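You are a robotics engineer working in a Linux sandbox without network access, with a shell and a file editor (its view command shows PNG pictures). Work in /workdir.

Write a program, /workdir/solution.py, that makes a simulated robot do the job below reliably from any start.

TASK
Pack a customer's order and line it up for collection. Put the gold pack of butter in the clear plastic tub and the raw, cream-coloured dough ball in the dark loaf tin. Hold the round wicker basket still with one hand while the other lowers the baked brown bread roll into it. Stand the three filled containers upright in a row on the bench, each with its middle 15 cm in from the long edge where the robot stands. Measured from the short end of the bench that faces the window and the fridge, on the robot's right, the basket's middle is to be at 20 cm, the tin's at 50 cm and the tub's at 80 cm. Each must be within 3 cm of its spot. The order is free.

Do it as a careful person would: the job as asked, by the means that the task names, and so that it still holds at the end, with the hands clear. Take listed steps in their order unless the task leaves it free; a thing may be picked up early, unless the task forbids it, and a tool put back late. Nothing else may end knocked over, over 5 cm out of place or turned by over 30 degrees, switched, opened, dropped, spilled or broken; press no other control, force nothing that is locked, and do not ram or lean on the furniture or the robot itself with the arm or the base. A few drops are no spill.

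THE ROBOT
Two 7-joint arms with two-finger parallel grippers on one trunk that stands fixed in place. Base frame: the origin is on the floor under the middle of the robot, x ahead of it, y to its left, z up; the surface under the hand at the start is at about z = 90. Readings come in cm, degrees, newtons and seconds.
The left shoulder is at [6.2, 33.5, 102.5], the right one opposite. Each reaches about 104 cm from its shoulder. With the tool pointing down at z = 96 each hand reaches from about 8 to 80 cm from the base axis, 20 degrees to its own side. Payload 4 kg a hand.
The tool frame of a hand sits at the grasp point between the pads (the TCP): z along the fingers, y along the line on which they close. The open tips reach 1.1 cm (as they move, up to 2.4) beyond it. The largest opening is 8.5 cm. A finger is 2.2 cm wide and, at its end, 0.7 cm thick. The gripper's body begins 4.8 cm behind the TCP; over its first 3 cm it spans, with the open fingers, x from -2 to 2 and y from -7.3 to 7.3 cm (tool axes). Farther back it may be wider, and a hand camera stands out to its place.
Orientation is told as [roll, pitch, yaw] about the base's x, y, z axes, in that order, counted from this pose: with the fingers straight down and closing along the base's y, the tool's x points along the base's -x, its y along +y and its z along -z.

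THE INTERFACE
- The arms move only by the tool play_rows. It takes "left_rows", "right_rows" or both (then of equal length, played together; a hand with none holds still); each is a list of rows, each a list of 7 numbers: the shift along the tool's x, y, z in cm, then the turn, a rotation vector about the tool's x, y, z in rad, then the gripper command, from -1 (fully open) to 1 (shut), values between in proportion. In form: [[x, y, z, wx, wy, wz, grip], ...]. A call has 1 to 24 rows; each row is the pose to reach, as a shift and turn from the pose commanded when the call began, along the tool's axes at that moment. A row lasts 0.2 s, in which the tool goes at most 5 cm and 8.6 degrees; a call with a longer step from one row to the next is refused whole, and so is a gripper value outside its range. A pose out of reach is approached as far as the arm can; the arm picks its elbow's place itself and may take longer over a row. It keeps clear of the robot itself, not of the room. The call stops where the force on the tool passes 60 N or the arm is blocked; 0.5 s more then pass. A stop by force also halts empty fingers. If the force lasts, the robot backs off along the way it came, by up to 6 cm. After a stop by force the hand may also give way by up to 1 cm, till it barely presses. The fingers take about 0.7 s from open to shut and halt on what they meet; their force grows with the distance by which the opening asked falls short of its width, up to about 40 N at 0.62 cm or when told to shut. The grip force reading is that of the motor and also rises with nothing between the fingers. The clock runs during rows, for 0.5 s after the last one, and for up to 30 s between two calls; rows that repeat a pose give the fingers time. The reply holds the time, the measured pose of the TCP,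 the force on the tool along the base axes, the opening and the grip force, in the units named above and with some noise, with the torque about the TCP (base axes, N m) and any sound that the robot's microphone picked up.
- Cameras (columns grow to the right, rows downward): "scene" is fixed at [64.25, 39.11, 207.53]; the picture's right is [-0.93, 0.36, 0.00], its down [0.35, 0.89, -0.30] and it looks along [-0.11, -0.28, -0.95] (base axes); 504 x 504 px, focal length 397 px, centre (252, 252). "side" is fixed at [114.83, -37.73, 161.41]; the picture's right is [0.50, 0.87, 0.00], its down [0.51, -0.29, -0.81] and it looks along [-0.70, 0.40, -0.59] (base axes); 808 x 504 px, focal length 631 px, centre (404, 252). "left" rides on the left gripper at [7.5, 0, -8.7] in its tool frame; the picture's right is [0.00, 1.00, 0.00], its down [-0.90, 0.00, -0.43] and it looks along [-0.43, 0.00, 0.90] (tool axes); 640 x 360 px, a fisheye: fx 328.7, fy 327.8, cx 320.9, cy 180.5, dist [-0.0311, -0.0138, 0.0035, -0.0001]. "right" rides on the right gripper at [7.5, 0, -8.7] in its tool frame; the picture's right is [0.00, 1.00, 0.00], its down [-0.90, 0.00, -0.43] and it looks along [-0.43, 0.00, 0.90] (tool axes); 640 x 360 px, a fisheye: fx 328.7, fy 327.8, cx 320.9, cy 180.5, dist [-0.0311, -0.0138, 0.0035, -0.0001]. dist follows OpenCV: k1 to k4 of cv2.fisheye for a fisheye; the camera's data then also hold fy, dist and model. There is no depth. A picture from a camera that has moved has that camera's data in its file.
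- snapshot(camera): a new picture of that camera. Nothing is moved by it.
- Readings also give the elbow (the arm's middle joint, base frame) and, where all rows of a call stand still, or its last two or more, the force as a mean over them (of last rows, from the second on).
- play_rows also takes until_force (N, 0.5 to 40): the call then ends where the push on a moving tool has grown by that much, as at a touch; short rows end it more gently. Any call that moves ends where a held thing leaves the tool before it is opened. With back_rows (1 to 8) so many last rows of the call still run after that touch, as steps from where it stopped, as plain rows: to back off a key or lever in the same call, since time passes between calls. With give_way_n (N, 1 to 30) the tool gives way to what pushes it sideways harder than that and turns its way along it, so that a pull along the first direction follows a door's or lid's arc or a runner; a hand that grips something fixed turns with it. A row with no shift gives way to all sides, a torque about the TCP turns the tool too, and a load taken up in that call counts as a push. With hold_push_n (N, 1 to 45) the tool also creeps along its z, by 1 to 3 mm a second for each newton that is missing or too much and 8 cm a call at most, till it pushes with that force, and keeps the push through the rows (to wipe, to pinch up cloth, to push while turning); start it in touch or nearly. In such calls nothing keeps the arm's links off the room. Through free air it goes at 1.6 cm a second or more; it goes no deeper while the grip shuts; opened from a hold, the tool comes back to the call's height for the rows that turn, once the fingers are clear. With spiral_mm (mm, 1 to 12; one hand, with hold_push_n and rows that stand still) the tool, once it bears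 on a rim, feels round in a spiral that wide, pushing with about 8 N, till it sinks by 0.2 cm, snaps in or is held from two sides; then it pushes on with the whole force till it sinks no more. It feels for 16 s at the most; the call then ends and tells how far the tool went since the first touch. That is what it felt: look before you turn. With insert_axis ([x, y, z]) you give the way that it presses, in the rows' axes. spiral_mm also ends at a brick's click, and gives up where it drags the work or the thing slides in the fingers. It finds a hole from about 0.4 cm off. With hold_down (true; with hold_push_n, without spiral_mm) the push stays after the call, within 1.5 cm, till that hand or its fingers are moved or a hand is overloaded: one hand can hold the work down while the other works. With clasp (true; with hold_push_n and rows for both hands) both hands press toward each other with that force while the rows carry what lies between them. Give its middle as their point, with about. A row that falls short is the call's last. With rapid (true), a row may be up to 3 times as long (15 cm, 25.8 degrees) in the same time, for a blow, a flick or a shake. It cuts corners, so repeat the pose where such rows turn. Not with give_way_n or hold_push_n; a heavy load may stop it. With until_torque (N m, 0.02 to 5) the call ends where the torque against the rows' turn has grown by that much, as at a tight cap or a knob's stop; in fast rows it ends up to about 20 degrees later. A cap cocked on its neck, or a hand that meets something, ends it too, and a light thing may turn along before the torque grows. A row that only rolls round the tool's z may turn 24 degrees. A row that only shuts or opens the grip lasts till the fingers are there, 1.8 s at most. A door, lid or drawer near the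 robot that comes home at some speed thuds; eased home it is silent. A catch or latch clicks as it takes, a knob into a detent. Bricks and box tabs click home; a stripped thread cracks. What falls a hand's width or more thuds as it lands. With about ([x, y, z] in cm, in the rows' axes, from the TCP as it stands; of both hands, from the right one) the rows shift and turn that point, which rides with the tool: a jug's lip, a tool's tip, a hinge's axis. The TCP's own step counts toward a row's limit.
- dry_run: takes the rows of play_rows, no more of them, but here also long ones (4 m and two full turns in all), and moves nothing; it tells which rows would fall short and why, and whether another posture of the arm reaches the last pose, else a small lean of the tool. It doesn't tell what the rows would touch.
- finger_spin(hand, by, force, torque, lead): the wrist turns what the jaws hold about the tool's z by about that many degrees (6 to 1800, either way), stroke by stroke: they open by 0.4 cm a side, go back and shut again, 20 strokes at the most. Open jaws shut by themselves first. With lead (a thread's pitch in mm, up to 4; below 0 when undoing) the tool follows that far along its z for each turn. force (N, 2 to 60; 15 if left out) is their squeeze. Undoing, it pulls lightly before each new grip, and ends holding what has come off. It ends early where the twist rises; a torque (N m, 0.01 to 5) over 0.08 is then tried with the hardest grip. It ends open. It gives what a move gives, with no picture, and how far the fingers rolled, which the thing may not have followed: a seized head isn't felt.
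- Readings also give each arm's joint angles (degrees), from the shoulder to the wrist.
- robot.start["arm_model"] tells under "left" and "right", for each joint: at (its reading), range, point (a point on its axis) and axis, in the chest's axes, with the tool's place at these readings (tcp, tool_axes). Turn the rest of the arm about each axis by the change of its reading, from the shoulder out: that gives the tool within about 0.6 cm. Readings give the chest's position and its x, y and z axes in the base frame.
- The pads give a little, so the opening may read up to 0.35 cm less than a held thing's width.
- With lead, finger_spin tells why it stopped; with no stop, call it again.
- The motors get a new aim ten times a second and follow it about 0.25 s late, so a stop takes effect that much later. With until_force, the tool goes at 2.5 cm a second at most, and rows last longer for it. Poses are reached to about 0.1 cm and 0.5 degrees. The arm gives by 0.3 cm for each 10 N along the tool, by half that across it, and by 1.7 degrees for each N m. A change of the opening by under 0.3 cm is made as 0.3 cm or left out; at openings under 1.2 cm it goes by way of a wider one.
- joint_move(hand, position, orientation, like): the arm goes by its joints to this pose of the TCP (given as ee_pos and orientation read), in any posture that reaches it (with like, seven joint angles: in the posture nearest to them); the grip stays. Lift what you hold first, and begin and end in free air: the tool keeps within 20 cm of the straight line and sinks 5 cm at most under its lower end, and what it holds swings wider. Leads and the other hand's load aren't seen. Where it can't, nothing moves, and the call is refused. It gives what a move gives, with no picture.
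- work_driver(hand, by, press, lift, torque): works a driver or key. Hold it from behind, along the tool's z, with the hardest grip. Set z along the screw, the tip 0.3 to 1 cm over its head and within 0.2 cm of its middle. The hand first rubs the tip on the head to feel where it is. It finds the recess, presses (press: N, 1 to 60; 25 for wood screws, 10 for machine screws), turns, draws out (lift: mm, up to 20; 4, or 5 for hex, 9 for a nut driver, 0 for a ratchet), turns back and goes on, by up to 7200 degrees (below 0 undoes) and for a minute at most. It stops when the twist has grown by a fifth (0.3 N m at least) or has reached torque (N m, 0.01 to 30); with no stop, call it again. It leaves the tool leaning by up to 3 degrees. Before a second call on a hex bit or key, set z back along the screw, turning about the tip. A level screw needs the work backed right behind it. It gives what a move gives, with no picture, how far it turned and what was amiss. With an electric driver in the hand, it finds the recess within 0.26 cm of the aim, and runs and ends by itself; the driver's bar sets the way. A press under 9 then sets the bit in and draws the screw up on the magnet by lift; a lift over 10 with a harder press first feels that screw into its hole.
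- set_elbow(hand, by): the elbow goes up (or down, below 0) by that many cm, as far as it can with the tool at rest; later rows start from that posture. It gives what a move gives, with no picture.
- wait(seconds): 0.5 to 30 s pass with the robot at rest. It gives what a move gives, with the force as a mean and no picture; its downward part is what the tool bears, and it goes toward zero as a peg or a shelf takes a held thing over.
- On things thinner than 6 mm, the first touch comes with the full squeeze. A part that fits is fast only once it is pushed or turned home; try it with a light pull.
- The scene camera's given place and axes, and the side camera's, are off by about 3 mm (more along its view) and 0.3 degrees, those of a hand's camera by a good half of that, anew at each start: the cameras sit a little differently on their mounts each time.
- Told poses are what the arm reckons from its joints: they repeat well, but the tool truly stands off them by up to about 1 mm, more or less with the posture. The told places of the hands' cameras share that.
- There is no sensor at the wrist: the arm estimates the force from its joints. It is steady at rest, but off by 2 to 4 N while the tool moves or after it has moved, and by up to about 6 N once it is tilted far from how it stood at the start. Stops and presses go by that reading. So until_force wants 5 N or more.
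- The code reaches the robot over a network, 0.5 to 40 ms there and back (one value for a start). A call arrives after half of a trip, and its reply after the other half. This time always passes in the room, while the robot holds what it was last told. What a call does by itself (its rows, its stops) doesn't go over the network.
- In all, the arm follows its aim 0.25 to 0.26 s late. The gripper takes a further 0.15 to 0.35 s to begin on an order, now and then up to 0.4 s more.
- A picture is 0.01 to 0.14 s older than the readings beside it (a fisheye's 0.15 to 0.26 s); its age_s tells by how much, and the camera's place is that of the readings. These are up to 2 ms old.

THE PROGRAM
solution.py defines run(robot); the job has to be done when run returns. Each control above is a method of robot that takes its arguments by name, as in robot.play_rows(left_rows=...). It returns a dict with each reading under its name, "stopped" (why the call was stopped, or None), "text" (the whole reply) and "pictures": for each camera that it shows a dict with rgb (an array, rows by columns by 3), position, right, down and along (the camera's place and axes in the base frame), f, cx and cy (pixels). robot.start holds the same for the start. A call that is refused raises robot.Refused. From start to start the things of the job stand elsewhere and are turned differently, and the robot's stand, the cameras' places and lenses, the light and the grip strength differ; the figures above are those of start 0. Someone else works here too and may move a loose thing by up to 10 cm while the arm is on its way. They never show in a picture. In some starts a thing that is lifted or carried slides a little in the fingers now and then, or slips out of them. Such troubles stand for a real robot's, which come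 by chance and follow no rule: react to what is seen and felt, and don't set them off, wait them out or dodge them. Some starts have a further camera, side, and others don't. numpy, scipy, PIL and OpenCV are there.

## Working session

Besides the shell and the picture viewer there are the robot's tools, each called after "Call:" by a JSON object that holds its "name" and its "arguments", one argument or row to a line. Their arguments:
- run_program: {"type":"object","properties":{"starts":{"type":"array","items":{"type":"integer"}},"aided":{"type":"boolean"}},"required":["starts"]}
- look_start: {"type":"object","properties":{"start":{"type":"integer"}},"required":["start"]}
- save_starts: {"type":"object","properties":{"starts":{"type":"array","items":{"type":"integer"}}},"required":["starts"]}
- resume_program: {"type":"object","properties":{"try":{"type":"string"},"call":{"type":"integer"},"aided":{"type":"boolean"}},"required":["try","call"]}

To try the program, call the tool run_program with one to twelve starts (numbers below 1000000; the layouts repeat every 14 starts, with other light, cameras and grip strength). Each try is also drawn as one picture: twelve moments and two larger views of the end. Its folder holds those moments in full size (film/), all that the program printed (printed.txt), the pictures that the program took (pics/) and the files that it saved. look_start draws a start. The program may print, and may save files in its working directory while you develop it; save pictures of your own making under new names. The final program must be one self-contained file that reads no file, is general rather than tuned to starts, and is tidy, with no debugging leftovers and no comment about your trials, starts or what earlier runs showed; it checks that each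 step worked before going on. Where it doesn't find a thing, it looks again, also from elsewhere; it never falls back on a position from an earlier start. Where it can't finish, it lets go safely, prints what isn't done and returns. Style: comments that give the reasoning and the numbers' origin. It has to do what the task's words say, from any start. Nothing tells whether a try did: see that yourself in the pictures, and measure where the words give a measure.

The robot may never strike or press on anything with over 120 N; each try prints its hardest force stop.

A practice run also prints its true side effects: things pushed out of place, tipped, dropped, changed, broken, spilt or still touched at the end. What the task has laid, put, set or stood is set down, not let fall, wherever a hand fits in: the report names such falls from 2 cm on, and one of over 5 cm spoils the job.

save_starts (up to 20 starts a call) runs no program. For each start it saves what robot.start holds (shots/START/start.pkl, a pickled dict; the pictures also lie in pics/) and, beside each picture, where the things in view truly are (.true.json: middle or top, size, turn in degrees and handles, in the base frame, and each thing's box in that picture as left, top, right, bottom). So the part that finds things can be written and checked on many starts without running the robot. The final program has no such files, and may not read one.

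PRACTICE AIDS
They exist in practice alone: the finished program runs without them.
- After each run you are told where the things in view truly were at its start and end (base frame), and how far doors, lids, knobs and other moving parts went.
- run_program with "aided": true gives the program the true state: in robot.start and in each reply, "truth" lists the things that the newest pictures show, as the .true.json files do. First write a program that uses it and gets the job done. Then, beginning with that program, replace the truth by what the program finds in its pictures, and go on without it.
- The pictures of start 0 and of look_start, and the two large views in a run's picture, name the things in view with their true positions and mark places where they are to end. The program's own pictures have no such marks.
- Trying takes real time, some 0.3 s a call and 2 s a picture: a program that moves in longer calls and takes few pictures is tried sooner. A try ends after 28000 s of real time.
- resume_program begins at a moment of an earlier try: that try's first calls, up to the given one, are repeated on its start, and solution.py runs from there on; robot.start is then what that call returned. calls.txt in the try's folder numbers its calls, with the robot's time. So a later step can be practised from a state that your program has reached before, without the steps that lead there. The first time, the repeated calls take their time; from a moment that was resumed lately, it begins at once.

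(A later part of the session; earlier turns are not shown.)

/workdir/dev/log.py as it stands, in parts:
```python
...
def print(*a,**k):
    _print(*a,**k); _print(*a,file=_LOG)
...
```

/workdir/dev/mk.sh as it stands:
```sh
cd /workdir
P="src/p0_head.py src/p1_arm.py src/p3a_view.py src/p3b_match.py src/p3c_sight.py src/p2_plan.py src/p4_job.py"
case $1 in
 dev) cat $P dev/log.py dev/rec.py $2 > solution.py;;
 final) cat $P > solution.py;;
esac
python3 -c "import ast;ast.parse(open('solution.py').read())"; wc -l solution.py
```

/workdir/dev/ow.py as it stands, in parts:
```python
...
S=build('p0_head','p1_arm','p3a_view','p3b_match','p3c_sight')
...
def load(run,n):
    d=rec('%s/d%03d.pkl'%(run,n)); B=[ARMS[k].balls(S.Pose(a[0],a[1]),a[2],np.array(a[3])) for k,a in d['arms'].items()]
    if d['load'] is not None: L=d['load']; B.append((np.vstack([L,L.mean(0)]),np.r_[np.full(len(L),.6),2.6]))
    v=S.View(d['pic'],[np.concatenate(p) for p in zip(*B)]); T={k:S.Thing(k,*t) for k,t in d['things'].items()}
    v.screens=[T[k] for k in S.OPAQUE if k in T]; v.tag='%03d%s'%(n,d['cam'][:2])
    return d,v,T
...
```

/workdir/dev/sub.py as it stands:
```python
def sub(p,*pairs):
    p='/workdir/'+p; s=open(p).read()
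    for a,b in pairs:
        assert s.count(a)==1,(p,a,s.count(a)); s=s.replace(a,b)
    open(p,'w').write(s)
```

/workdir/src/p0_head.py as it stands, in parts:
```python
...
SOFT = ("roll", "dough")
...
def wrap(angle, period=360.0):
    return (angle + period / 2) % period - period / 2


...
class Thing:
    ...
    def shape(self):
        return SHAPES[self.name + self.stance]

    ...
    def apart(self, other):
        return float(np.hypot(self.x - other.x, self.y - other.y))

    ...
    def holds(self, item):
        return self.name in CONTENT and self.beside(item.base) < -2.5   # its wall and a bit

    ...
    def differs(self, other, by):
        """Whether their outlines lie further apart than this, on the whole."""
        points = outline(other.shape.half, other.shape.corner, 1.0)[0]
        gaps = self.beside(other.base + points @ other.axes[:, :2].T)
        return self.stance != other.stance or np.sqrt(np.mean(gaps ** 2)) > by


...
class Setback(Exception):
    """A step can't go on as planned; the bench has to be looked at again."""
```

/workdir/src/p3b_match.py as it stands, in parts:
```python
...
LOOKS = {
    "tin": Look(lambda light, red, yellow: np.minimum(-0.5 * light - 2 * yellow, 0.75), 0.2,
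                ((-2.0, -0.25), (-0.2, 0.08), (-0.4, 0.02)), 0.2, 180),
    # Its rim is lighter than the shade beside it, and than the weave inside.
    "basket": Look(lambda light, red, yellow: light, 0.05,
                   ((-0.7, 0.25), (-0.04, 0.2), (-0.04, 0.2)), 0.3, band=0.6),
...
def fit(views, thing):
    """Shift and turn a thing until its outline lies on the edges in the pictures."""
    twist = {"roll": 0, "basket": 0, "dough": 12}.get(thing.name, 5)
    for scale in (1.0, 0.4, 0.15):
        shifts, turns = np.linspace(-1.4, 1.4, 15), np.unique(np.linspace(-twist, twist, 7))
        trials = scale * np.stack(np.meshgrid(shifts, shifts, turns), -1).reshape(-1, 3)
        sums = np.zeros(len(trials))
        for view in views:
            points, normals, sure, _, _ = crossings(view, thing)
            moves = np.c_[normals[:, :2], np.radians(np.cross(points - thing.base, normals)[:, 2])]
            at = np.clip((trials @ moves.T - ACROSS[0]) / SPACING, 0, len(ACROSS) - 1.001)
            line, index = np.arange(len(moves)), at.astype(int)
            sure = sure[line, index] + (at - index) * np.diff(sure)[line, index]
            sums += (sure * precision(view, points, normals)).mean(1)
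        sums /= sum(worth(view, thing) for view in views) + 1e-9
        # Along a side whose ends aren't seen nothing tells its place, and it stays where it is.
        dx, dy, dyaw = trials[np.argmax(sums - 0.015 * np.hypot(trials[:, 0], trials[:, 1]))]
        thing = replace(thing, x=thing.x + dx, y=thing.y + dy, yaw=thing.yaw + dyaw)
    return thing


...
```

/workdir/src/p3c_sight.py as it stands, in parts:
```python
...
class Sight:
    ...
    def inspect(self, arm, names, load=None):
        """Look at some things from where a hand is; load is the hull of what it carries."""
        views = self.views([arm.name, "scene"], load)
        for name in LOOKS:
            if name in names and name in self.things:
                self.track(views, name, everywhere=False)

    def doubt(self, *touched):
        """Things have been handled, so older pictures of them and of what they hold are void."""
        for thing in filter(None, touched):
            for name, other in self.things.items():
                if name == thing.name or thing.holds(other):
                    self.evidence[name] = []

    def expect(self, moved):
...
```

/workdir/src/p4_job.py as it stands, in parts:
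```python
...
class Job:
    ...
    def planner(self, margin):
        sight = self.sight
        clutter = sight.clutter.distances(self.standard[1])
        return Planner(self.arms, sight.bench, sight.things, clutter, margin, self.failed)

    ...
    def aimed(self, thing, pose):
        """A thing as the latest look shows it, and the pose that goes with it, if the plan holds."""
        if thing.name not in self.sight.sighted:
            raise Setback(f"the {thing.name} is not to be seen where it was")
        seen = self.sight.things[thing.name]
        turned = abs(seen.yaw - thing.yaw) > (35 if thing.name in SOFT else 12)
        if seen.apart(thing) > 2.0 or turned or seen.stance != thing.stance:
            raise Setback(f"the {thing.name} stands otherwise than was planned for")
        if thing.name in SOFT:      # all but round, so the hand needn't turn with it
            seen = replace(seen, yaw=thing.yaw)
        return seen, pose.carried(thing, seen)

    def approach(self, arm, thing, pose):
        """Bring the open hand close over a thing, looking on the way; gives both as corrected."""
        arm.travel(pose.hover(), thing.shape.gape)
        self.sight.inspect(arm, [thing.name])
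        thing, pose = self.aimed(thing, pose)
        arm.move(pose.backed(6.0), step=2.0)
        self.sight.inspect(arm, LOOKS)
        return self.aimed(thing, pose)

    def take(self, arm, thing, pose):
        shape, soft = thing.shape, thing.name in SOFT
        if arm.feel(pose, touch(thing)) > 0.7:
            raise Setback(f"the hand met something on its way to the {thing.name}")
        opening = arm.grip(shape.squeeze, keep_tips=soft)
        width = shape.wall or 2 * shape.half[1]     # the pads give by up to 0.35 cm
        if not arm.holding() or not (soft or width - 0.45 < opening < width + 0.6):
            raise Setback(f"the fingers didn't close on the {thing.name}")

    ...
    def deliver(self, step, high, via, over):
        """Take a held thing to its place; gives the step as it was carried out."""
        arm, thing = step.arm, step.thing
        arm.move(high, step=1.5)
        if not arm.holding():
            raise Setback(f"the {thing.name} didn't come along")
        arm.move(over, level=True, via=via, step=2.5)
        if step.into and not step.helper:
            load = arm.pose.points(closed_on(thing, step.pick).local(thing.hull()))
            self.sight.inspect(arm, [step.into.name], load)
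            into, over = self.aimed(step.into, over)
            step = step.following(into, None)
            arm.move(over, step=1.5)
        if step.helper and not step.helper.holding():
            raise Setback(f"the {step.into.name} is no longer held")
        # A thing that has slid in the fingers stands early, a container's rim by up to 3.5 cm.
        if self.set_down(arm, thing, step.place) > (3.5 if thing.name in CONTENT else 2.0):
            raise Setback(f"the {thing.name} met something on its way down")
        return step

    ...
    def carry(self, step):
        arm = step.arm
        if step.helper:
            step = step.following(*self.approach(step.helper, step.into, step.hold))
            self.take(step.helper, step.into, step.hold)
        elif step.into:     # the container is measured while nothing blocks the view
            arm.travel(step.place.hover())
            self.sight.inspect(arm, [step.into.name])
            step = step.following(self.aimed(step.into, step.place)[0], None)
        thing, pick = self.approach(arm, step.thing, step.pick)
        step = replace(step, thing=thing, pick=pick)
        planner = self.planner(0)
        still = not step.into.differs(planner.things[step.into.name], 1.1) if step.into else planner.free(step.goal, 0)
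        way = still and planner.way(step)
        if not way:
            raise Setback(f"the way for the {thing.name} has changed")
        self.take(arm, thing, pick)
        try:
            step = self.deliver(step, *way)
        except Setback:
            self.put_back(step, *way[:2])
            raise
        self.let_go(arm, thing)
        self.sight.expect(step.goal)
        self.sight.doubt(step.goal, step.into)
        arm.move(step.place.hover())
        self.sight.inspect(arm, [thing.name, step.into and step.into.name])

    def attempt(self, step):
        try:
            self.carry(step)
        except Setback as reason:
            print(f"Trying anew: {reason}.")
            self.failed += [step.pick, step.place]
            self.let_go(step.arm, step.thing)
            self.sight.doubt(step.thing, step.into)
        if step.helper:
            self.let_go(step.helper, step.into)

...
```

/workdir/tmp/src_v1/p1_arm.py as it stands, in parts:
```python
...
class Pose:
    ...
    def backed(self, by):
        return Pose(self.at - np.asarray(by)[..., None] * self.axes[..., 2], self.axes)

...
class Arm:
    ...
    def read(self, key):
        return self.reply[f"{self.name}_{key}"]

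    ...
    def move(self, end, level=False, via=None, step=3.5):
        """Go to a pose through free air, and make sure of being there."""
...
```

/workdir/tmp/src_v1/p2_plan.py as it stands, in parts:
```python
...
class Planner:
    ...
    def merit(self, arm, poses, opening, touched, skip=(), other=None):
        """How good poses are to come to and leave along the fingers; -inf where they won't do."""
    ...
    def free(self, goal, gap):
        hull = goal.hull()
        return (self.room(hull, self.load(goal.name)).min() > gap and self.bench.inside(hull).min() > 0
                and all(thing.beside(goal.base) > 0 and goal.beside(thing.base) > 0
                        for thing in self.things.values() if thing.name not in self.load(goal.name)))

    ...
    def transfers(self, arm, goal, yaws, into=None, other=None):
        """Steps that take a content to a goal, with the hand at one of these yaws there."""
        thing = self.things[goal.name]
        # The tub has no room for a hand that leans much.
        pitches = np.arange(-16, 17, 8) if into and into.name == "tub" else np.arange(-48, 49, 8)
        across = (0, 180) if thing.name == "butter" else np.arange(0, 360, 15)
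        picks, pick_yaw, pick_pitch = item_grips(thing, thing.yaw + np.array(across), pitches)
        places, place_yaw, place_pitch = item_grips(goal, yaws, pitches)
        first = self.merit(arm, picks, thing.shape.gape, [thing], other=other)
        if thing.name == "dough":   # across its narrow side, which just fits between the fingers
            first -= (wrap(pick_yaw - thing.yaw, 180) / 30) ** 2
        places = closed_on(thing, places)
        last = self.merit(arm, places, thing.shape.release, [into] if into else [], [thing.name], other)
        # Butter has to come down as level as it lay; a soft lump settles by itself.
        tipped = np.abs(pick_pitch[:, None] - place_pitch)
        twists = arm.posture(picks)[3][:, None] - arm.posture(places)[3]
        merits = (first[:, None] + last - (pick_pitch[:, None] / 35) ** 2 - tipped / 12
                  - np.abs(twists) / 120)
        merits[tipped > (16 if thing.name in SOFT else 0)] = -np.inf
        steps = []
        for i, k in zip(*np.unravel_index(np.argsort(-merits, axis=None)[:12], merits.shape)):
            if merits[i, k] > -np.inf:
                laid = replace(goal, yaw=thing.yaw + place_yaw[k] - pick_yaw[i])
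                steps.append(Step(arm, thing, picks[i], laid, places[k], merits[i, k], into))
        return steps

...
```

View /workdir/tmp/a.png

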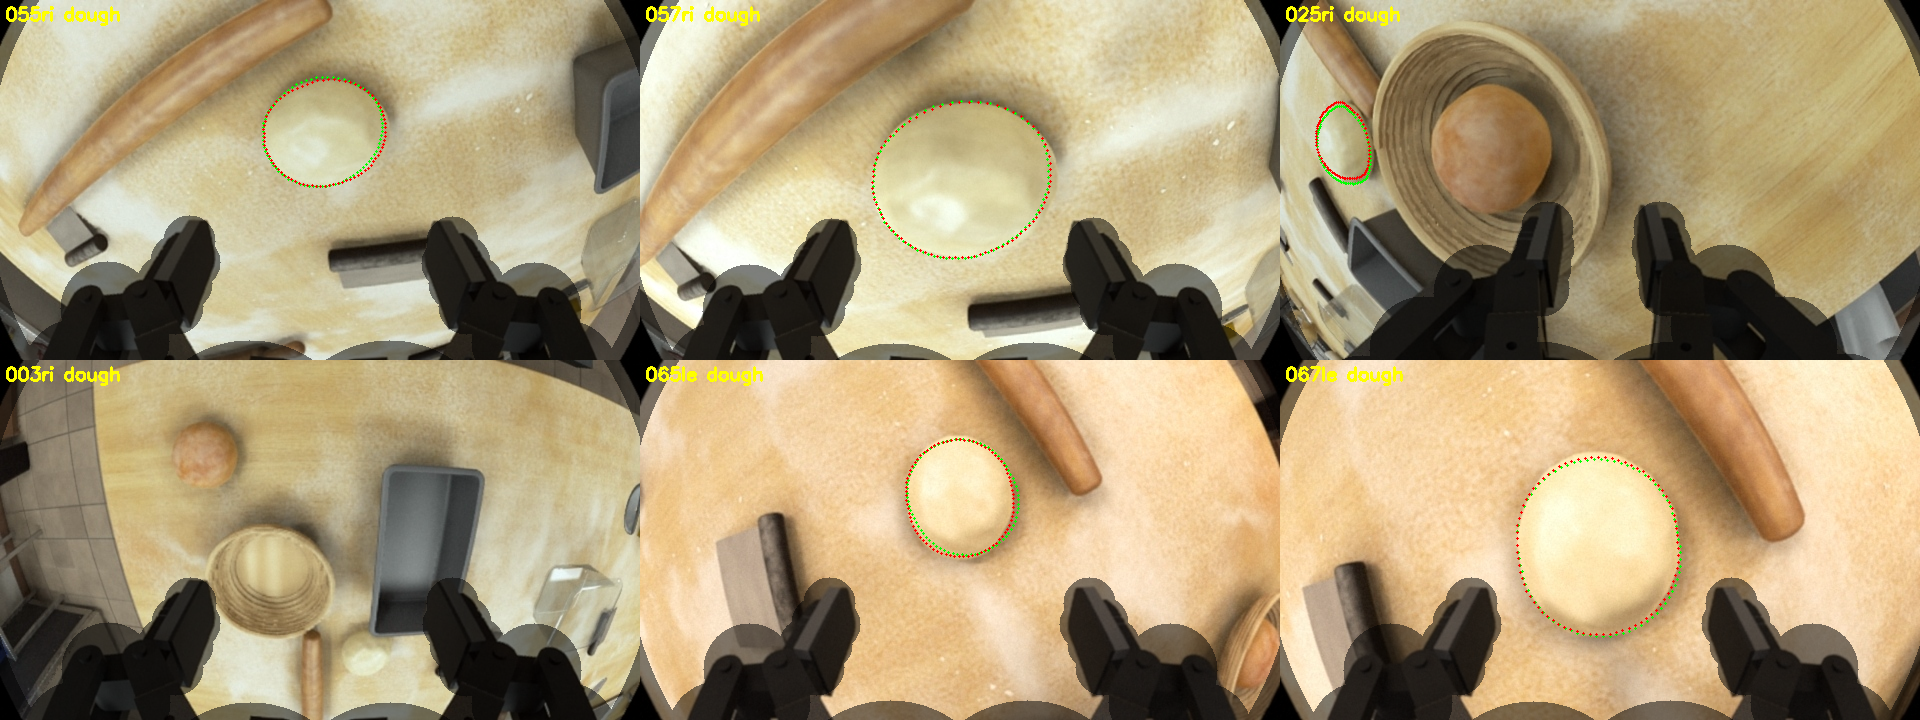

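```bash
cd /workdir && python3 - <<'EOF'
exec(open('dev/sub.py').read())
sub('src/p3b_match.py',('"dough": 12}','"dough": 24}'))
sub('src/p2_plan.py',("""        if thing.name == "dough":   # across its narrow side, which just fits between the fingers
            first -= (wrap(pick_yaw - thing.yaw, 180) / 30) ** 2
""","""        if thing.name == "dough":
            # Across its narrow side, which just fits between the fingers. That side is best told
            # from straight above, as the camera looks at a pitch of -25 degrees.
            first -= (wrap(pick_yaw - thing.yaw, 180) / 20) ** 2 + np.abs(pick_pitch + 25) / 30
"""))
sub('src/p4_job.py',("""        turned = abs(seen.yaw - thing.yaw) > (35 if thing.name in SOFT else 12)
        if seen.apart(thing) > 2.0 or turned or seen.stance != thing.stance:
            raise Setback(f"the {thing.name} stands otherwise than was planned for")
        if thing.name in SOFT:      # all but round, so the hand needn't turn with it
            seen = replace(seen, yaw=thing.yaw)
""","""        # A soft thing is all but round, so its turn is hard to tell from afar.
        turned = abs(seen.yaw - thing.yaw) > (45 if thing.name in SOFT else 12)
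        if seen.apart(thing) > 2.0 or turned or seen.stance != thing.stance:
            raise Setback(f"the {thing.name} stands otherwise than was planned for")
"""),("""        self.sight.inspect(arm, [thing.name])
        thing, pose = self.aimed(thing, pose)
        arm.move(pose.backed(6.0), step=2.0)
        self.sight.inspect(arm, LOOKS)
        return self.aimed(thing, pose)
""","""        for names in ([thing.name], LOOKS):     # at the last moment everything is looked at
            self.sight.inspect(arm, names)
            thing, pose = self.aimed(thing, pose)
            if self.planner(0).merit(arm, pose[None], thing.shape.gape, [thing]) == -np.inf:
                raise Setback(f"there is no room to take the {thing.name} as planned")
            arm.move(pose.backed(6.0), step=2.0)
        return thing, pose
"""),("""        shape, soft = thing.shape, thing.name in SOFT
""","""        shape, soft = thing.shape, thing.name in SOFT
        self.sight.doubt(thing)
"""),("""        # A thing that has slid in the fingers stands early""","""        if step.into:
            self.sight.doubt(step.into)
        # A thing that has slid in the fingers stands early"""),
("""        self.sight.doubt(step.goal, step.into)
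""",""),("""            self.sight.doubt(step.thing, step.into)
""",""),
("""        still = not step.into.differs(planner.things[step.into.name], 1.1) if step.into else planner.free(step.goal, 0)
        way = still and planner.way(step)
""","""        if step.into:
            still = step.helper or not step.into.differs(planner.things[step.into.name], 1.1)
        else:
            still = planner.free(step.goal, 0)
        way = still and planner.way(step)
"""))
sub('src/p3c_sight.py',('''    def doubt(self, *touched):
        """Things have been handled, so older pictures of them and of what they hold are void."""
        for thing in filter(None, touched):
            for name, other in self.things.items():
                if name == thing.name or thing.holds(other):
                    self.evidence[name] = []
''','''    def doubt(self, thing):
        """A thing is about to be touched, which voids the pictures of it and of what it holds."""
        for name, other in self.things.items():
            if name == thing.name or thing.holds(other):
                self.evidence[name] = []
'''))
EOF
cd dev; cat > t3.py <<'EOF'
from ow import *
for run in sorted(glob.glob('/workdir/runs/01[25]_*')):
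    out=[]
    for f in sorted(glob.glob(run+'/d*.pkl'))[8:75]:
        d=pickle.load(open(f,'rb'))
        if 'dough' not in d['things'] or d['cam'] not in d['arms']: continue
        t=S.Thing('dough',*d['things']['dough'])
        if t.foot>90.3 or np.linalg.norm(d['arms'][d['cam']][0]-t.base)>19: continue
        d,v,T=load(run,int(f[-7:-4])); r=v.eye-t.base
        out.append('%s s%.0f %s'%(v.tag,np.degrees(np.arctan2(np.hypot(*r[:2]),r[2])),[round(S.wrap(S.fit([v],replace(t,yaw=y)).yaw,180)) for y in(-65,-24,17)]))
    print(run[14:],out)
EOF
python3 t3.py; python3 off.py | grep -v "^0" | cut -c1-150
```

```text
012_start60 ['045ri s38 [-28, -24, -20]', '047ri s46 [-39, -24, -4]', '055ri s6 [-31, -27, -20]', '057ri s3 [-28, -24, -20]']
012_start61 ['055ri s45 [-44, -24, -12]', '057ri s54 [-50, -24, 10]']
012_start62 ['045ri s6 [-28, -27, -20]', '047ri s2 [-28, -24, -20]']
015_start14 ['055ri s31 [-64, -45, 2]', '057ri s39 [-83, -53, 2]', '065le s6 [-28, -26, -20]', '067le s3 [-28, -27, -20]']
015_start3 ['045ri s6 [-28, -26, -20]', '047ri s2 [-31, -24, -20]']
015_start5 ['055ri s14 [-28, -24, -20]', '057ri s4 [-28, -24, -20]', '065ri s45 [-36, -24, -12]', '067ri s53 [-47, -25, -1]']
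015_start59 ['045ri s6 [-28, -24, -20]', '047ri s2 [-28, -27, -20]']
015_start6 ['029ri s14 [-28, -24, -20]', '031ri s4 [-31, -24, -20]', '039ri s45 [-36, -24, -12]', '041ri s53 [-50, -24, -1]']
015_start60 ['045le s14 [-28, -26, -20]', '047le s4 [-31, -24, -20]']
    r roll>basket, r basket, r tin, l tub, r dough>tin, l butter>tub, [] 1s
    l roll>basket, r basket, l tin, l dough>tin, l butter>tub, l tub, [] 1s
    l roll>basket, r basket, r tin, r dough>tin, l butter>tub, l tub, [] 1s
    r roll>basket, r basket, r tin, l dough>tin, l butter>tub, l tub, [] 1s
    r basket, r roll>basket, r tin, r dough>tin, l butter, l tub, l butter>tub, [] 3s
    r roll>basket, r basket, l tin, l tub, l dough>tin, l butter>tub, [] 1s
    r roll>basket, r basket, r tin, l tub, r dough>tin, l butter>tub, [] 1s
    r roll>basket, r basket, r tin, r dough>tin, l butter>tub, l tub, [] 1s
    r roll>basket, r basket, r tin, r dough>tin, l butter>tub, l tub, [] 1s
    r roll>basket, r basket, l tin, l tub, r dough>tin, l butter>tub, [] 1s
    r roll>basket, r basket, l tin, l tub, r dough>tin, l butter>tub, [] 1s
    r roll>basket, r basket, r tin, l tub, r dough>tin, l butter>tub, [] 1s
    r roll>basket, r basket, l tin, r dough>tin, l butter>tub, l tub, [] 1s
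    r basket, l roll>basket, r tin, r dough>tin, l butter, l tub, l butter>tub, [] 3s
    r roll>basket, r basket, l tin, r dough>tin, l butter>tub, l tub, [] 1s
    r roll>basket, r basket, r tin, l tub, r dough>tin, l butter>tub, [] 1s
    r roll>basket, r basket, r tin, l tub, r dough>tin, l butter>tub, [] 1s
    r roll>basket, r basket, l tin, r dough>tin, l butter>tub, l tub, [] 1s
    r roll>basket, r basket, r tin, l dough>tin, l butter>tub, l tub, [] 1s
```

```bash
cd /workdir && sh dev/mk.sh dev
```

```text
1478 solution.py
```

Call:
{"name": "run_program", "arguments": {
  "starts": [63,64,65,66,67,68,69,70,71,72,73,74],
  "aided": true
}}

```text
start 63: the program ran to its end; ended at 440 s after 310 calls; force stops 0; side effects: none; picture: runs/016_start63/film.png
truly, at the start (base frame, cm): butter pack middle [55.4, 11.1, 92.0], turned 161.0 degrees; dough tub middle [72.0, 17.0, 95.0], turned 180.0 degrees; dough ball middle [83.2, -17.9, 92.1]; loaf tin middle [57.9, -13.4, 93.5], turned 180.0 degrees; proving basket middle [67.4, -44.3, 93.2], turned 22.0 degrees; bread roll middle [41.3, -28.2, 92.3]
truly, at the end (base frame, cm): butter pack middle [50.5, 19.5, 92.4], turned 88.0 degrees; dough tub middle [50.3, 19.6, 95.0], turned 180.0 degrees; dough ball middle [50.0, -10.3, 93.1]; loaf tin middle [50.0, -10.6, 93.5], turned 180.0 degrees; proving basket middle [49.5, -40.8, 93.2], turned 21.0 degrees; bread roll middle [49.1, -39.9, 92.9]; bowl scraper middle [55.0, 39.7, 90.2], turned 180.0 degrees
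Trying anew: the basket stands otherwise than was planned for.
Trying anew: there is no room to take the dough as planned.
Trying anew: there is no room to take the dough as planned.

start 64: the program ran to its end; ended at 374 s after 250 calls; force stops 0; side effects: none; picture: runs/016_start64/film.png
truly, at the start (base frame, cm): butter pack middle [64.1, 34.6, 92.0], turned 179.0 degrees; dough tub middle [62.0, 22.0, 95.0], turned 180.0 degrees; bench top top [91.0, 48.0, 90.0], turned 180.0 degrees; dough ball middle [73.2, -12.9, 92.1]; loaf tin middle [44.7, 0.8, 93.5], turned 180.0 degrees; proving basket middle [55.2, -18.0, 93.2], turned -165.0 degrees; bread roll middle [37.0, -24.6, 92.3]; bowl scraper middle [45.0, 44.7, 90.2], turned 180.0 degrees; ramekin middle [58.0, 69.0, 92.3], turned 180.0 degrees; kitchen scale tare button middle [53.9, 84.5, 91.9], slid to -0.0 (shut 0.0, open 0.2)
truly, at the end (base frame, cm): butter pack middle [40.4, 24.6, 92.4], turned 92.0 degrees; dough tub middle [40.3, 24.6, 95.0], turned -180.0 degrees; bench top top [91.0, 48.0, 90.0], turned 180.0 degrees; dough ball middle [40.9, -5.8, 92.7]; loaf tin middle [40.9, -5.9, 93.5], turned -180.0 degrees; proving basket middle [40.5, -35.0, 93.2], turned -158.0 degrees; bread roll middle [40.5, -35.7, 92.9]; bowl scraper middle [45.0, 44.7, 90.2], turned 180.0 degrees
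truly, parts that move: kitchen scale tare button slides from 0 (shut) to 2 (open) mm: -0 at the start, -0 to -0 on the way, -0 at the end
Trying anew: the tin stands otherwise than was planned for.

start 65: the program ran to its end; ended at 450 s after 294 calls; force stops 0; side effects: none; picture: runs/016_start65/film.png
truly, at the start (base frame, cm): butter pack middle [63.5, 41.4, 92.0], turned 144.0 degrees; dough tub middle [67.2, 23.1, 95.0], turned -99.0 degrees; bench top top [96.0, 43.0, 90.0], turned 180.0 degrees; dough ball middle [78.2, -17.9, 92.1]; loaf tin middle [56.8, -7.2, 93.5], turned 180.0 degrees; proving basket middle [61.1, -28.1, 93.2], turned 90.0 degrees; bread roll middle [40.3, -32.3, 92.3]
truly, at the end (base frame, cm): butter pack middle [45.2, 17.9, 92.4], turned 178.0 degrees; dough tub middle [45.1, 17.9, 95.0], turned -90.0 degrees; bench top top [96.0, 43.0, 90.0], turned 180.0 degrees; dough ball middle [45.2, -12.0, 92.7]; loaf tin middle [45.0, -12.1, 93.5], turned -180.0 degrees; proving basket middle [45.1, -42.0, 93.2], turned 94.0 degrees; bread roll middle [45.0, -42.3, 92.9]; bowl scraper middle [50.0, 39.7, 90.2], turned 180.0 degrees
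Trying anew: there is no room to take the dough as planned.
Trying anew: the dough stands otherwise than was planned for.
Trying anew: the dough stands otherwise than was planned for.
Trying anew: the dough stands otherwise than was planned for.

start 66: the program ran to its end; ended at 340 s after 232 calls; force stops 0; side effects: none; picture: runs/016_start66/film.png
truly, at the start (base frame, cm): butter pack middle [30.6, 15.9, 92.0], turned -123.0 degrees; dough tub middle [63.8, 30.4, 95.0], turned -44.0 degrees; bench top top [91.0, 48.0, 90.0], turned 180.0 degrees; dough ball middle [73.2, -12.9, 92.1]; loaf tin middle [48.0, -7.2, 93.5], turned 180.0 degrees; proving basket middle [57.0, -28.0, 93.2], turned 180.0 degrees; bread roll middle [36.1, -32.4, 92.3]; bowl scraper middle [45.0, 44.7, 90.2], turned 180.0 degrees
truly, at the end (base frame, cm): butter pack middle [39.8, 24.3, 92.4], turned -93.0 degrees; dough tub middle [39.7, 24.2, 95.0], turned 0.0 degrees; bench top top [91.0, 48.0, 90.0], turned 180.0 degrees; dough ball middle [39.7, -5.8, 92.7]; loaf tin middle [39.7, -5.9, 93.5], turned -180.0 degrees; proving basket middle [39.7, -35.9, 93.2], turned -179.0 degrees; bread roll middle [39.9, -36.1, 92.9]; bowl scraper middle [45.0, 44.7, 90.2], turned 180.0 degrees

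start 67: the program ran to its end; ended at 341 s after 233 calls; force stops 0; side effects: none; picture: runs/016_start67/film.png
truly, at the start (base frame, cm): butter pack middle [30.8, 17.4, 92.0], turned 68.0 degrees; dough tub middle [66.3, 30.5, 95.0], turned 130.0 degrees; bench top top [91.0, 48.0, 90.0], turned 180.0 degrees; dough ball middle [73.2, -12.9, 92.1]; loaf tin middle [51.0, -6.4, 93.5], turned 180.0 degrees; proving basket middle [54.9, -27.9, 93.2], turned 107.0 degrees; bread roll middle [32.2, -26.2, 92.3]; bowl scraper middle [45.0, 44.7, 90.2], turned 180.0 degrees
truly, at the end (base frame, cm): butter pack middle [40.3, 24.3, 92.4], turned 0.0 degrees; dough tub middle [40.2, 24.3, 95.0], turned 90.0 degrees; bench top top [91.0, 48.0, 90.0], turned 180.0 degrees; dough ball middle [39.6, -6.1, 92.7]; loaf tin middle [39.8, -5.9, 93.5], turned 180.0 degrees; proving basket middle [39.6, -35.6, 93.2], turned 104.0 degrees; bread roll middle [40.1, -35.4, 92.9]; bowl scraper middle [45.0, 44.7, 90.2], turned 180.0 degrees

start 68: the program ran to its end; ended at 365 s after 254 calls; force stops 0; side effects: none; picture: runs/016_start68/film.png
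truly, at the start (base frame, cm): butter pack middle [33.4, 25.2, 92.0], turned -99.0 degrees; dough tub middle [62.0, 27.0, 95.0], turned 180.0 degrees; dough ball middle [73.2, -7.9, 92.1]; loaf tin middle [46.2, 4.3, 93.5], turned 180.0 degrees; proving basket middle [55.2, -28.8, 93.2], turned 86.0 degrees; bread roll middle [49.5, -8.8, 92.3]
truly, at the end (base frame, cm): butter pack middle [39.7, 29.6, 92.4], turned -89.0 degrees; dough tub middle [39.7, 29.6, 95.0], turned 180.0 degrees; bench top top [91.0, 53.0, 90.0], turned 180.0 degrees; dough ball middle [40.3, -0.3, 92.7]; loaf tin middle [40.3, -0.4, 93.5], turned -180.0 degrees; proving basket middle [40.3, -30.8, 93.2], turned 85.0 degrees; bread roll middle [40.4, -31.0, 92.9]; bowl scraper middle [45.0, 49.7, 90.2], turned 180.0 degrees
Trying anew: the hand met something on its way to the dough.

start 69: the program ran to its end; ended at 413 s after 274 calls; force stops 0; side effects: none; picture: runs/016_start69/film.png
truly, at the start (base frame, cm): butter pack middle [51.9, 28.0, 92.0], turned 113.0 degrees; dough tub middle [67.0, 22.0, 95.0], turned 180.0 degrees; bench top top [96.0, 48.0, 90.0], turned 180.0 degrees; dough ball middle [78.2, -12.9, 92.1]; loaf tin middle [57.1, -17.8, 93.5], turned 180.0 degrees; proving basket middle [60.0, -37.7, 93.2], turned 88.0 degrees; bread roll middle [38.4, -37.3, 92.3]
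truly, at the end (base frame, cm): butter pack middle [45.7, 23.6, 92.4], turned 87.0 degrees; dough tub middle [45.2, 23.8, 95.0], turned 180.0 degrees; bench top top [96.0, 48.0, 90.0], turned 180.0 degrees; dough ball middle [45.2, -5.6, 93.2]; loaf tin middle [45.1, -5.9, 93.5], turned 180.0 degrees; proving basket middle [44.8, -36.2, 93.2], turned 90.0 degrees; bread roll middle [45.3, -36.2, 92.9]; bowl scraper middle [50.0, 44.7, 90.2], turned 180.0 degrees
Trying anew: the left hand doesn't get to its pose.

start 70: the program ran to its end; ended at 371 s after 256 calls; force stops 0; side effects: none; picture: runs/016_start70/film.png
truly, at the start (base frame, cm): butter pack middle [47.1, 59.6, 92.0], turned 167.0 degrees; dough tub middle [63.3, 31.8, 95.0], turned -91.0 degrees; bench top top [91.0, 53.0, 90.0], turned 180.0 degrees; dough ball middle [73.2, -7.9, 92.1]; loaf tin middle [52.5, -2.7, 93.5], turned 180.0 degrees; proving basket middle [57.0, -23.0, 93.2], turned 180.0 degrees; bread roll middle [39.7, -31.1, 92.3]
truly, at the end (base frame, cm): butter pack middle [40.3, 29.4, 92.4], turned -180.0 degrees; dough tub middle [40.4, 29.4, 95.0], turned -90.0 degrees; bench top top [91.0, 53.0, 90.0], turned 180.0 degrees; dough ball middle [40.7, -0.3, 92.7]; loaf tin middle [40.3, -0.4, 93.5], turned -180.0 degrees; proving basket middle [39.9, -30.6, 93.2], turned -179.0 degrees; bread roll middle [40.0, -30.4, 92.9]; bowl scraper middle [45.0, 49.7, 90.2], turned 180.0 degrees
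truly, parts that move: kitchen scale tare button slides from 0 (shut) to 2 (open) mm: -0 at the start, -0 to -0 on the way, -0 at the end
Trying anew: the fingers didn't close on the butter.

start 71: the program ran to its end; ended at 350 s after 232 calls; force stops 0; side effects: none; picture: runs/016_start71/film.png
truly, at the start (base frame, cm): butter pack middle [42.6, 50.6, 92.0], turned 84.0 degrees; dough tub middle [62.5, 22.4, 95.0], turned 106.0 degrees; bench top top [91.0, 43.0, 90.0], turned 180.0 degrees; dough ball middle [73.2, -17.9, 92.1]; loaf tin middle [46.9, -9.8, 93.5], turned 180.0 degrees; proving basket middle [55.3, -33.4, 93.2], turned 91.0 degrees; bread roll middle [36.6, -34.2, 92.3]
truly, at the end (base frame, cm): butter pack middle [39.8, 18.7, 92.4], turned 0.0 degrees; dough tub middle [39.8, 18.9, 95.0], turned 90.0 degrees; bench top top [91.0, 43.0, 90.0], turned 180.0 degrees; dough ball middle [39.8, -11.4, 92.7]; loaf tin middle [39.8, -11.3, 93.5], turned -180.0 degrees; proving basket middle [39.9, -40.9, 93.2], turned 93.0 degrees; bread roll middle [39.6, -41.2, 92.9]; bowl scraper middle [45.0, 39.7, 90.2], turned 180.0 degrees

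start 72: the program ran to its end; ended at 350 s after 245 calls; force stops 0; side effects: none; picture: runs/016_start72/film.png
truly, at the start (base frame, cm): butter pack middle [53.2, 34.6, 92.0], turned -170.0 degrees; dough tub middle [65.3, 16.6, 95.0], turned 78.0 degrees; bench top top [101.0, 48.0, 90.0], turned 180.0 degrees; dough ball middle [83.2, -12.9, 92.1]; loaf tin middle [57.0, -2.0, 93.5], turned 180.0 degrees; proving basket middle [60.9, -30.7, 93.2], turned -166.0 degrees; bread roll middle [42.1, -31.1, 92.3]
truly, at the end (base frame, cm): butter pack middle [50.9, 24.0, 92.4], turned -179.0 degrees; dough tub middle [50.2, 23.9, 95.0], turned 90.0 degrees; bench top top [101.0, 48.0, 90.0], turned 180.0 degrees; dough ball middle [50.1, -6.2, 92.7]; loaf tin middle [50.2, -6.1, 93.5], turned -180.0 degrees; proving basket middle [49.9, -35.7, 93.2], turned -165.0 degrees; bread roll middle [49.6, -36.0, 92.9]; bowl scraper middle [55.0, 44.7, 90.2], turned 180.0 degrees
Trying anew: there is no room to take the dough as planned.

start 73: the program ran to its end; ended at 336 s after 228 calls; force stops 0; side effects: none; picture: runs/016_start73/film.png
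truly, at the start (base frame, cm): butter pack middle [42.2, 19.0, 92.0], turned 111.0 degrees; dough tub middle [64.5, 31.5, 95.0], turned -92.0 degrees; bench top top [96.0, 48.0, 90.0], turned 180.0 degrees; dough ball middle [78.2, -12.9, 92.1]; loaf tin middle [52.0, -2.9, 93.5], turned 180.0 degrees; proving basket middle [61.0, -20.4, 93.2], turned -4.0 degrees; bread roll middle [37.7, -34.2, 92.3]
truly, at the end (base frame, cm): butter pack middle [44.6, 23.8, 92.4], turned 180.0 degrees; dough tub middle [44.6, 24.0, 95.0], turned -90.0 degrees; bench top top [96.0, 48.0, 90.0], turned 180.0 degrees; dough ball middle [44.4, -5.6, 93.1]; loaf tin middle [44.7, -5.9, 93.5], turned -180.0 degrees; proving basket middle [44.7, -35.7, 93.2], turned -1.0 degrees; bread roll middle [44.9, -35.9, 92.9]; bowl scraper middle [50.0, 44.7, 90.2], turned 180.0 degrees

start 74: the program ran to its end; ended at 402 s after 267 calls; force stops 0; side effects: none; picture: runs/016_start74/film.png
truly, at the start (base frame, cm): butter pack middle [45.4, 35.1, 92.0], turned 135.0 degrees; dough tub middle [66.2, 26.2, 95.0], turned -4.0 degrees; dough ball middle [78.2, -12.9, 92.1]; loaf tin middle [54.8, -1.1, 93.5], turned 180.0 degrees; proving basket middle [57.4, -25.2, 93.2], turned 166.0 degrees; bread roll middle [36.1, -39.9, 92.3]
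truly, at the end (base frame, cm): butter pack middle [45.1, 24.0, 92.4], turned 89.0 degrees; dough tub middle [44.9, 24.0, 95.0], turned -1.0 degrees; bench top top [96.0, 48.0, 90.0], turned 180.0 degrees; dough ball middle [44.8, -5.8, 92.7]; loaf tin middle [45.0, -5.9, 93.5], turned 180.0 degrees; proving basket middle [45.1, -36.2, 93.2], turned 156.0 degrees; bread roll middle [46.0, -35.7, 92.9]; bowl scraper middle [50.0, 44.7, 90.2], turned 180.0 degrees
Trying anew: there is no room to take the dough as planned.
Trying anew: there is no room to take the dough as planned.
```

```bash
cd /workdir; for s in 63 64 65 72 74; do echo "=== $s"; grep "STEP\|Trying\|MOVED\|dough ok" runs/016_start$s/log.txt | awk '/STEP/{p=($0~/dough/)} !/dough ok/||p' | sed "s/\['\([0-9a-z]*\)'[^]]*\]/\1/" | cut -c1-130; done
```

```text
=== 63
STEP r basket (59 -44 y-90 l15)>(41 -40 y-90 l15) m8.4
    basket ok 73.5 -38.7 y0 d8.4 sure 0.62 011ri MOVED err -0.0 0.2 z93.2 0.3s
Trying anew: the basket stands otherwise than was planned for.
STEP r basket (66 -36 y-290 l15)>(42 -38 y-290 l15) m8.4
STEP l roll>basket (41 -28 y90 l32)>(50 -40 y100 l40) m6.5 hold(46 -48 y-210 l15)
    roll ok 49.1 -39.5 y10 d1.4 sure 0.56 035le MOVED err 0.0 0.4 z92.9 0.1s
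STEP r tin (58 -20 y-180 l22)>(50 -16 y-180 l22) m8.4
STEP r dough>tin (83 -18 y-206 l32)>(50 -10 y-270 l16) m1.3
    dough ok 83.3 -18.1 y-23 d0.3 sure 0.73 053ri err 0.1 -0.2 z92.1 0.3s
Trying anew: there is no room to take the dough as planned.
    dough ok 83.3 -18.1 y-23 d0.0 sure 0.68 053ri err 0.1 -0.2 z92.1 0.2s
STEP r dough>tin (83 -18 y-203 l24)>(50 -11 y-90 l24) m3.7
    dough ok 83.3 -18.0 y-23 d0.1 sure 0.74 061ri err 0.1 -0.1 z92.1 0.3s
    dough ok 83.4 -18.0 y-26 d0.1 sure 0.66 061ri err 0.2 -0.1 z92.1 0.3s
Trying anew: there is no room to take the dough as planned.
    dough ok 83.4 -18.0 y-26 d0.0 sure 0.67 061ri err 0.2 -0.1 z92.1 0.3s
STEP r dough>tin (83 -18 y-206 l40)>(50 -10 y-270 l24) m2.4
    dough ok 83.4 -18.0 y-26 d0.0 sure 0.71 061ri err 0.2 -0.1 z92.1 0.3s
    dough ok 83.4 -18.0 y-26 d0.0 sure 0.72 073ri err 0.2 -0.1 z92.1 0.3s
    dough ok 50.3 -10.2 y-89 d0.5 sure 0.67 077ri err 0.3 0.1 z93.1 0.2s
    dough ok 49.7 -10.3 y-91 d0.6 sure 0.88 077ri err -0.3 0.0 z93.1 0.2s
STEP l butter (55 11 y160 l8)>(55 4 y130 l8) m8.1
STEP l tub (64 17 y89 l8)>(42 20 y90 l8) m8.4
STEP l butter>tub (55 3 y129 l8)>(50 19 y89 l8) m5.9
=== 64
STEP r roll>basket (37 -25 y-270 l24)>(55 -18 y-240 l24) m9.3 hold(47 -15 y250 l15)
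STEP r basket (49 -12 y-130 l15)>(34 -30 y-130 l15) m6.9
STEP l tin (45 7 y180 l22)>(40 0 y180 l22) m8.4
    tin ok 39.6 9.0 y1 d9.8 sure 0.59 035le MOVED err -0.5 -0.2 z93.5 0.5s
Trying anew: the tin stands otherwise than was planned for.
STEP r tin (40 3 y-179 l22)>(40 -12 y-180 l22) m8.3
STEP l tub (54 22 y270 l8)>(32 24 y270 l8) m8.4
STEP r dough>tin (73 -13 y-216 l24)>(41 -6 y-270 l24) m2.9
    dough ok 73.1 -13.1 y-9 d0.5 sure 0.73 063ri err -0.1 -0.2 z92.1 0.2s
    dough ok 73.1 -13.1 y-17 d0.0 sure 0.66 063ri err -0.1 -0.2 z92.1 0.2s
    dough ok 40.4 -5.8 y-84 d0.3 sure 0.52 069ri err -0.5 0.0 z92.7 0.1s
    dough ok 41.0 -5.8 y-81 d0.6 sure 0.89 069ri err 0.1 -0.0 z92.7 0.4s
STEP l butter>tub (64 34 y177 l0)>(40 24 y90 l0) m6.5
=== 65
STEP r roll>basket (40 -32 y-285 l24)>(61 -29 y-260 l24) m8.8 hold(57 -21 y214 l33)
    basket ok 60.5 -29.3 y0 d1.3 sure 0.70 016sc MOVED err -0.8 -1.5 z93.3 0.1s
    basket ok 61.6 -27.8 y0 d1.9 sure 0.61 017ri MOVED err 0.3 0.0 z93.3 0.1s
    roll ok 61.6 -28.4 y25 d1.9 sure 0.35 017ri MOVED err 0.3 -0.2 z93.1 0.1s
STEP r basket (57 -21 y-150 l15)>(41 -35 y-150 l15) m6.9
STEP r tin (57 -13 y-180 l22)>(45 -18 y-180 l22) m8.4
    butter ok 62.5 39.9 y144 d1.7 sure 0.68 035ri MOVED err -1.0 -1.5 z92.0 0.5s
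    butter ok 63.5 40.8 y141 d1.4 sure 0.49 035ri MOVED err -0.0 -0.6 z92.0 1.0s
STEP l tub (60 24 y80 l8)>(38 18 y90 l8) m8.4
STEP r dough>tin (79 -18 y-204 l32)>(45 -12 y-270 l24) m1.8
    dough ok 78.5 -18.0 y-23 d0.4 sure 0.67 055ri err 0.3 -0.1 z92.1 0.3s
Trying anew: there is no room to take the dough as planned.
    dough ok 77.5 -19.6 y48 d1.9 sure 0.58 058si MOVED err -0.7 -1.7 z92.1 0.9s
STEP r dough>tin (78 -20 y-207 l24)>(45 -12 y-270 l16) m-9.3
    dough ok 78.4 -17.9 y-27 d2.0 sure 0.73 063ri MOVED err 0.2 0.0 z92.1 0.4s
Trying anew: the dough stands otherwise than was planned for.
    dough ok 77.5 -19.7 y40 d2.0 sure 0.58 066si MOVED err -0.7 -1.8 z92.1 1.0s
STEP r dough>tin (78 -20 y-200 l40)>(45 -12 y-90 l24) m-7.3
    dough ok 78.4 -17.9 y-27 d2.0 sure 0.53 071ri MOVED err 0.2 0.0 z92.1 0.5s
Trying anew: the dough stands otherwise than was planned for.
    dough ok 77.5 -19.5 y17 d1.8 sure 0.58 073sc MOVED err -0.7 -1.6 z92.1 1.1s
STEP r dough>tin (77 -19 y-208 l16)>(45 -12 y-90 l16) m-1.1
    dough ok 78.5 -17.9 y-28 d1.9 sure 0.71 079ri MOVED err 0.3 0.0 z92.1 0.1s
Trying anew: the dough stands otherwise than was planned for.
    dough ok 78.5 -17.9 y-28 d0.1 sure 0.48 079ri err 0.3 -0.0 z92.1 1.0s
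STEP r dough>tin (78 -18 y-28 l24)>(45 -12 y-90 l24) m3.5
    dough ok 78.5 -18.0 y-20 d0.1 sure 0.48 079ri err 0.3 -0.1 z92.1 0.6s
    dough ok 78.5 -18.0 y-20 d0.0 sure 0.52 079ri err 0.3 -0.1 z92.1 0.6s
    tin ok 44.9 -13.3 y0 d1.3 sure 0.38 093ri MOVED err -0.1 -1.2 z93.5 0.4s
    dough ok 45.9 -12.3 y233 d1.4 sure 0.47 093ri MOVED err 0.7 -0.3 z92.7 0.2s
    dough ok 46.0 -12.6 y196 d1.4 sure 0.62 098ri MOVED err 0.8 -0.6 z92.7 0.2s
STEP l butter>tub (63 41 y146 l0)>(45 18 y179 l0) m6.6
=== 72
STEP r roll>basket (42 -31 y-300 l24)>(61 -31 y-280 l24) m9.1 hold(63 -23 y174 l33)
STEP r basket (63 -22 y-8 l21)>(52 -28 y-8 l21) m6.6
STEP r tin (57 -8 y-180 l22)>(50 -12 y-180 l22) m8.4
STEP r dough>tin (84 -13 y-195 l32)>(50 -6 y-90 l24) m2.9
    dough ok 83.4 -13.0 y-19 d0.3 sure 0.72 045ri err 0.2 -0.1 z92.1 0.3s
Trying anew: there is no room to take the dough as planned.
    dough ok 83.4 -13.0 y-19 d0.0 sure 0.66 045ri err 0.2 -0.1 z92.1 0.4s
STEP r dough>tin (83 -13 y-199 l40)>(50 -6 y-90 l32) m2.0
    dough ok 83.4 -13.0 y-24 d0.1 sure 0.72 045ri err 0.2 -0.1 z92.1 0.3s
    dough ok 83.4 -13.0 y-24 d0.1 sure 0.74 055ri err 0.2 -0.1 z92.1 0.3s
    dough ok 50.6 -5.9 y90 d0.4 sure 0.55 059ri err 0.5 0.3 z92.7 0.1s
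    dough ok 50.6 -5.9 y90 d0.0 sure 0.87 059ri err 0.5 0.3 z92.7 0.3s
STEP l butter>tub (53 34 y191 l8)>(65 16 y168 l8) m6.6
STEP l tub (58 19 y75 l8)>(43 24 y90 l8) m8.3
=== 74
STEP r roll>basket (36 -40 y-300 l24)>(57 -26 y-260 l24) m9.2 hold(53 -18 y210 l15)
    basket ok 56.2 -26.1 y0 d1.4 sure 0.78 016sc MOVED err -0.4 -0.6 z93.2 0.0s
STEP r basket (53 -33 y-210 l15)>(41 -43 y-210 l15) m6.9
STEP l tin (55 5 y180 l22)>(45 0 y180 l22) m8.4
STEP r dough>tin (78 -14 y-214 l32)>(45 -6 y-270 l16) m-0.9
    dough ok 78.6 -13.0 y-13 d0.9 sure 0.74 045ri err 0.4 -0.1 z92.1 0.2s
Trying anew: there is no room to take the dough as planned.
    dough ok 78.6 -13.0 y-13 d0.0 sure 0.70 045ri err 0.4 -0.1 z92.1 0.4s
STEP r dough>tin (79 -13 y-208 l24)>(45 -6 y-90 l24) m3.7
    dough ok 78.5 -12.9 y-23 d0.2 sure 0.75 053ri err 0.3 0.0 z92.1 0.3s
Trying anew: there is no room to take the dough as planned.
    dough ok 78.5 -12.9 y-23 d0.0 sure 0.69 053ri err 0.3 0.0 z92.1 0.4s
STEP r dough>tin (79 -13 y-203 l32)>(45 -6 y-270 l24) m3.4
    dough ok 78.5 -12.9 y-23 d0.0 sure 0.73 053ri err 0.3 0.0 z92.1 0.2s
    dough ok 78.4 -12.9 y-26 d0.1 sure 0.71 063ri err 0.2 0.0 z92.1 0.2s
    dough ok 45.5 -5.9 y-90 d0.3 sure 0.54 067ri err 0.7 -0.1 z92.7 0.1s
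    dough ok 45.0 -5.9 y-108 d0.5 sure 0.85 067ri err 0.2 -0.1 z92.7 0.4s
STEP l butter>tub (46 35 y317 l0)>(66 26 y266 l0) m5.9
STEP l tub (58 27 y86 l8)>(37 24 y90 l8) m8.4
```

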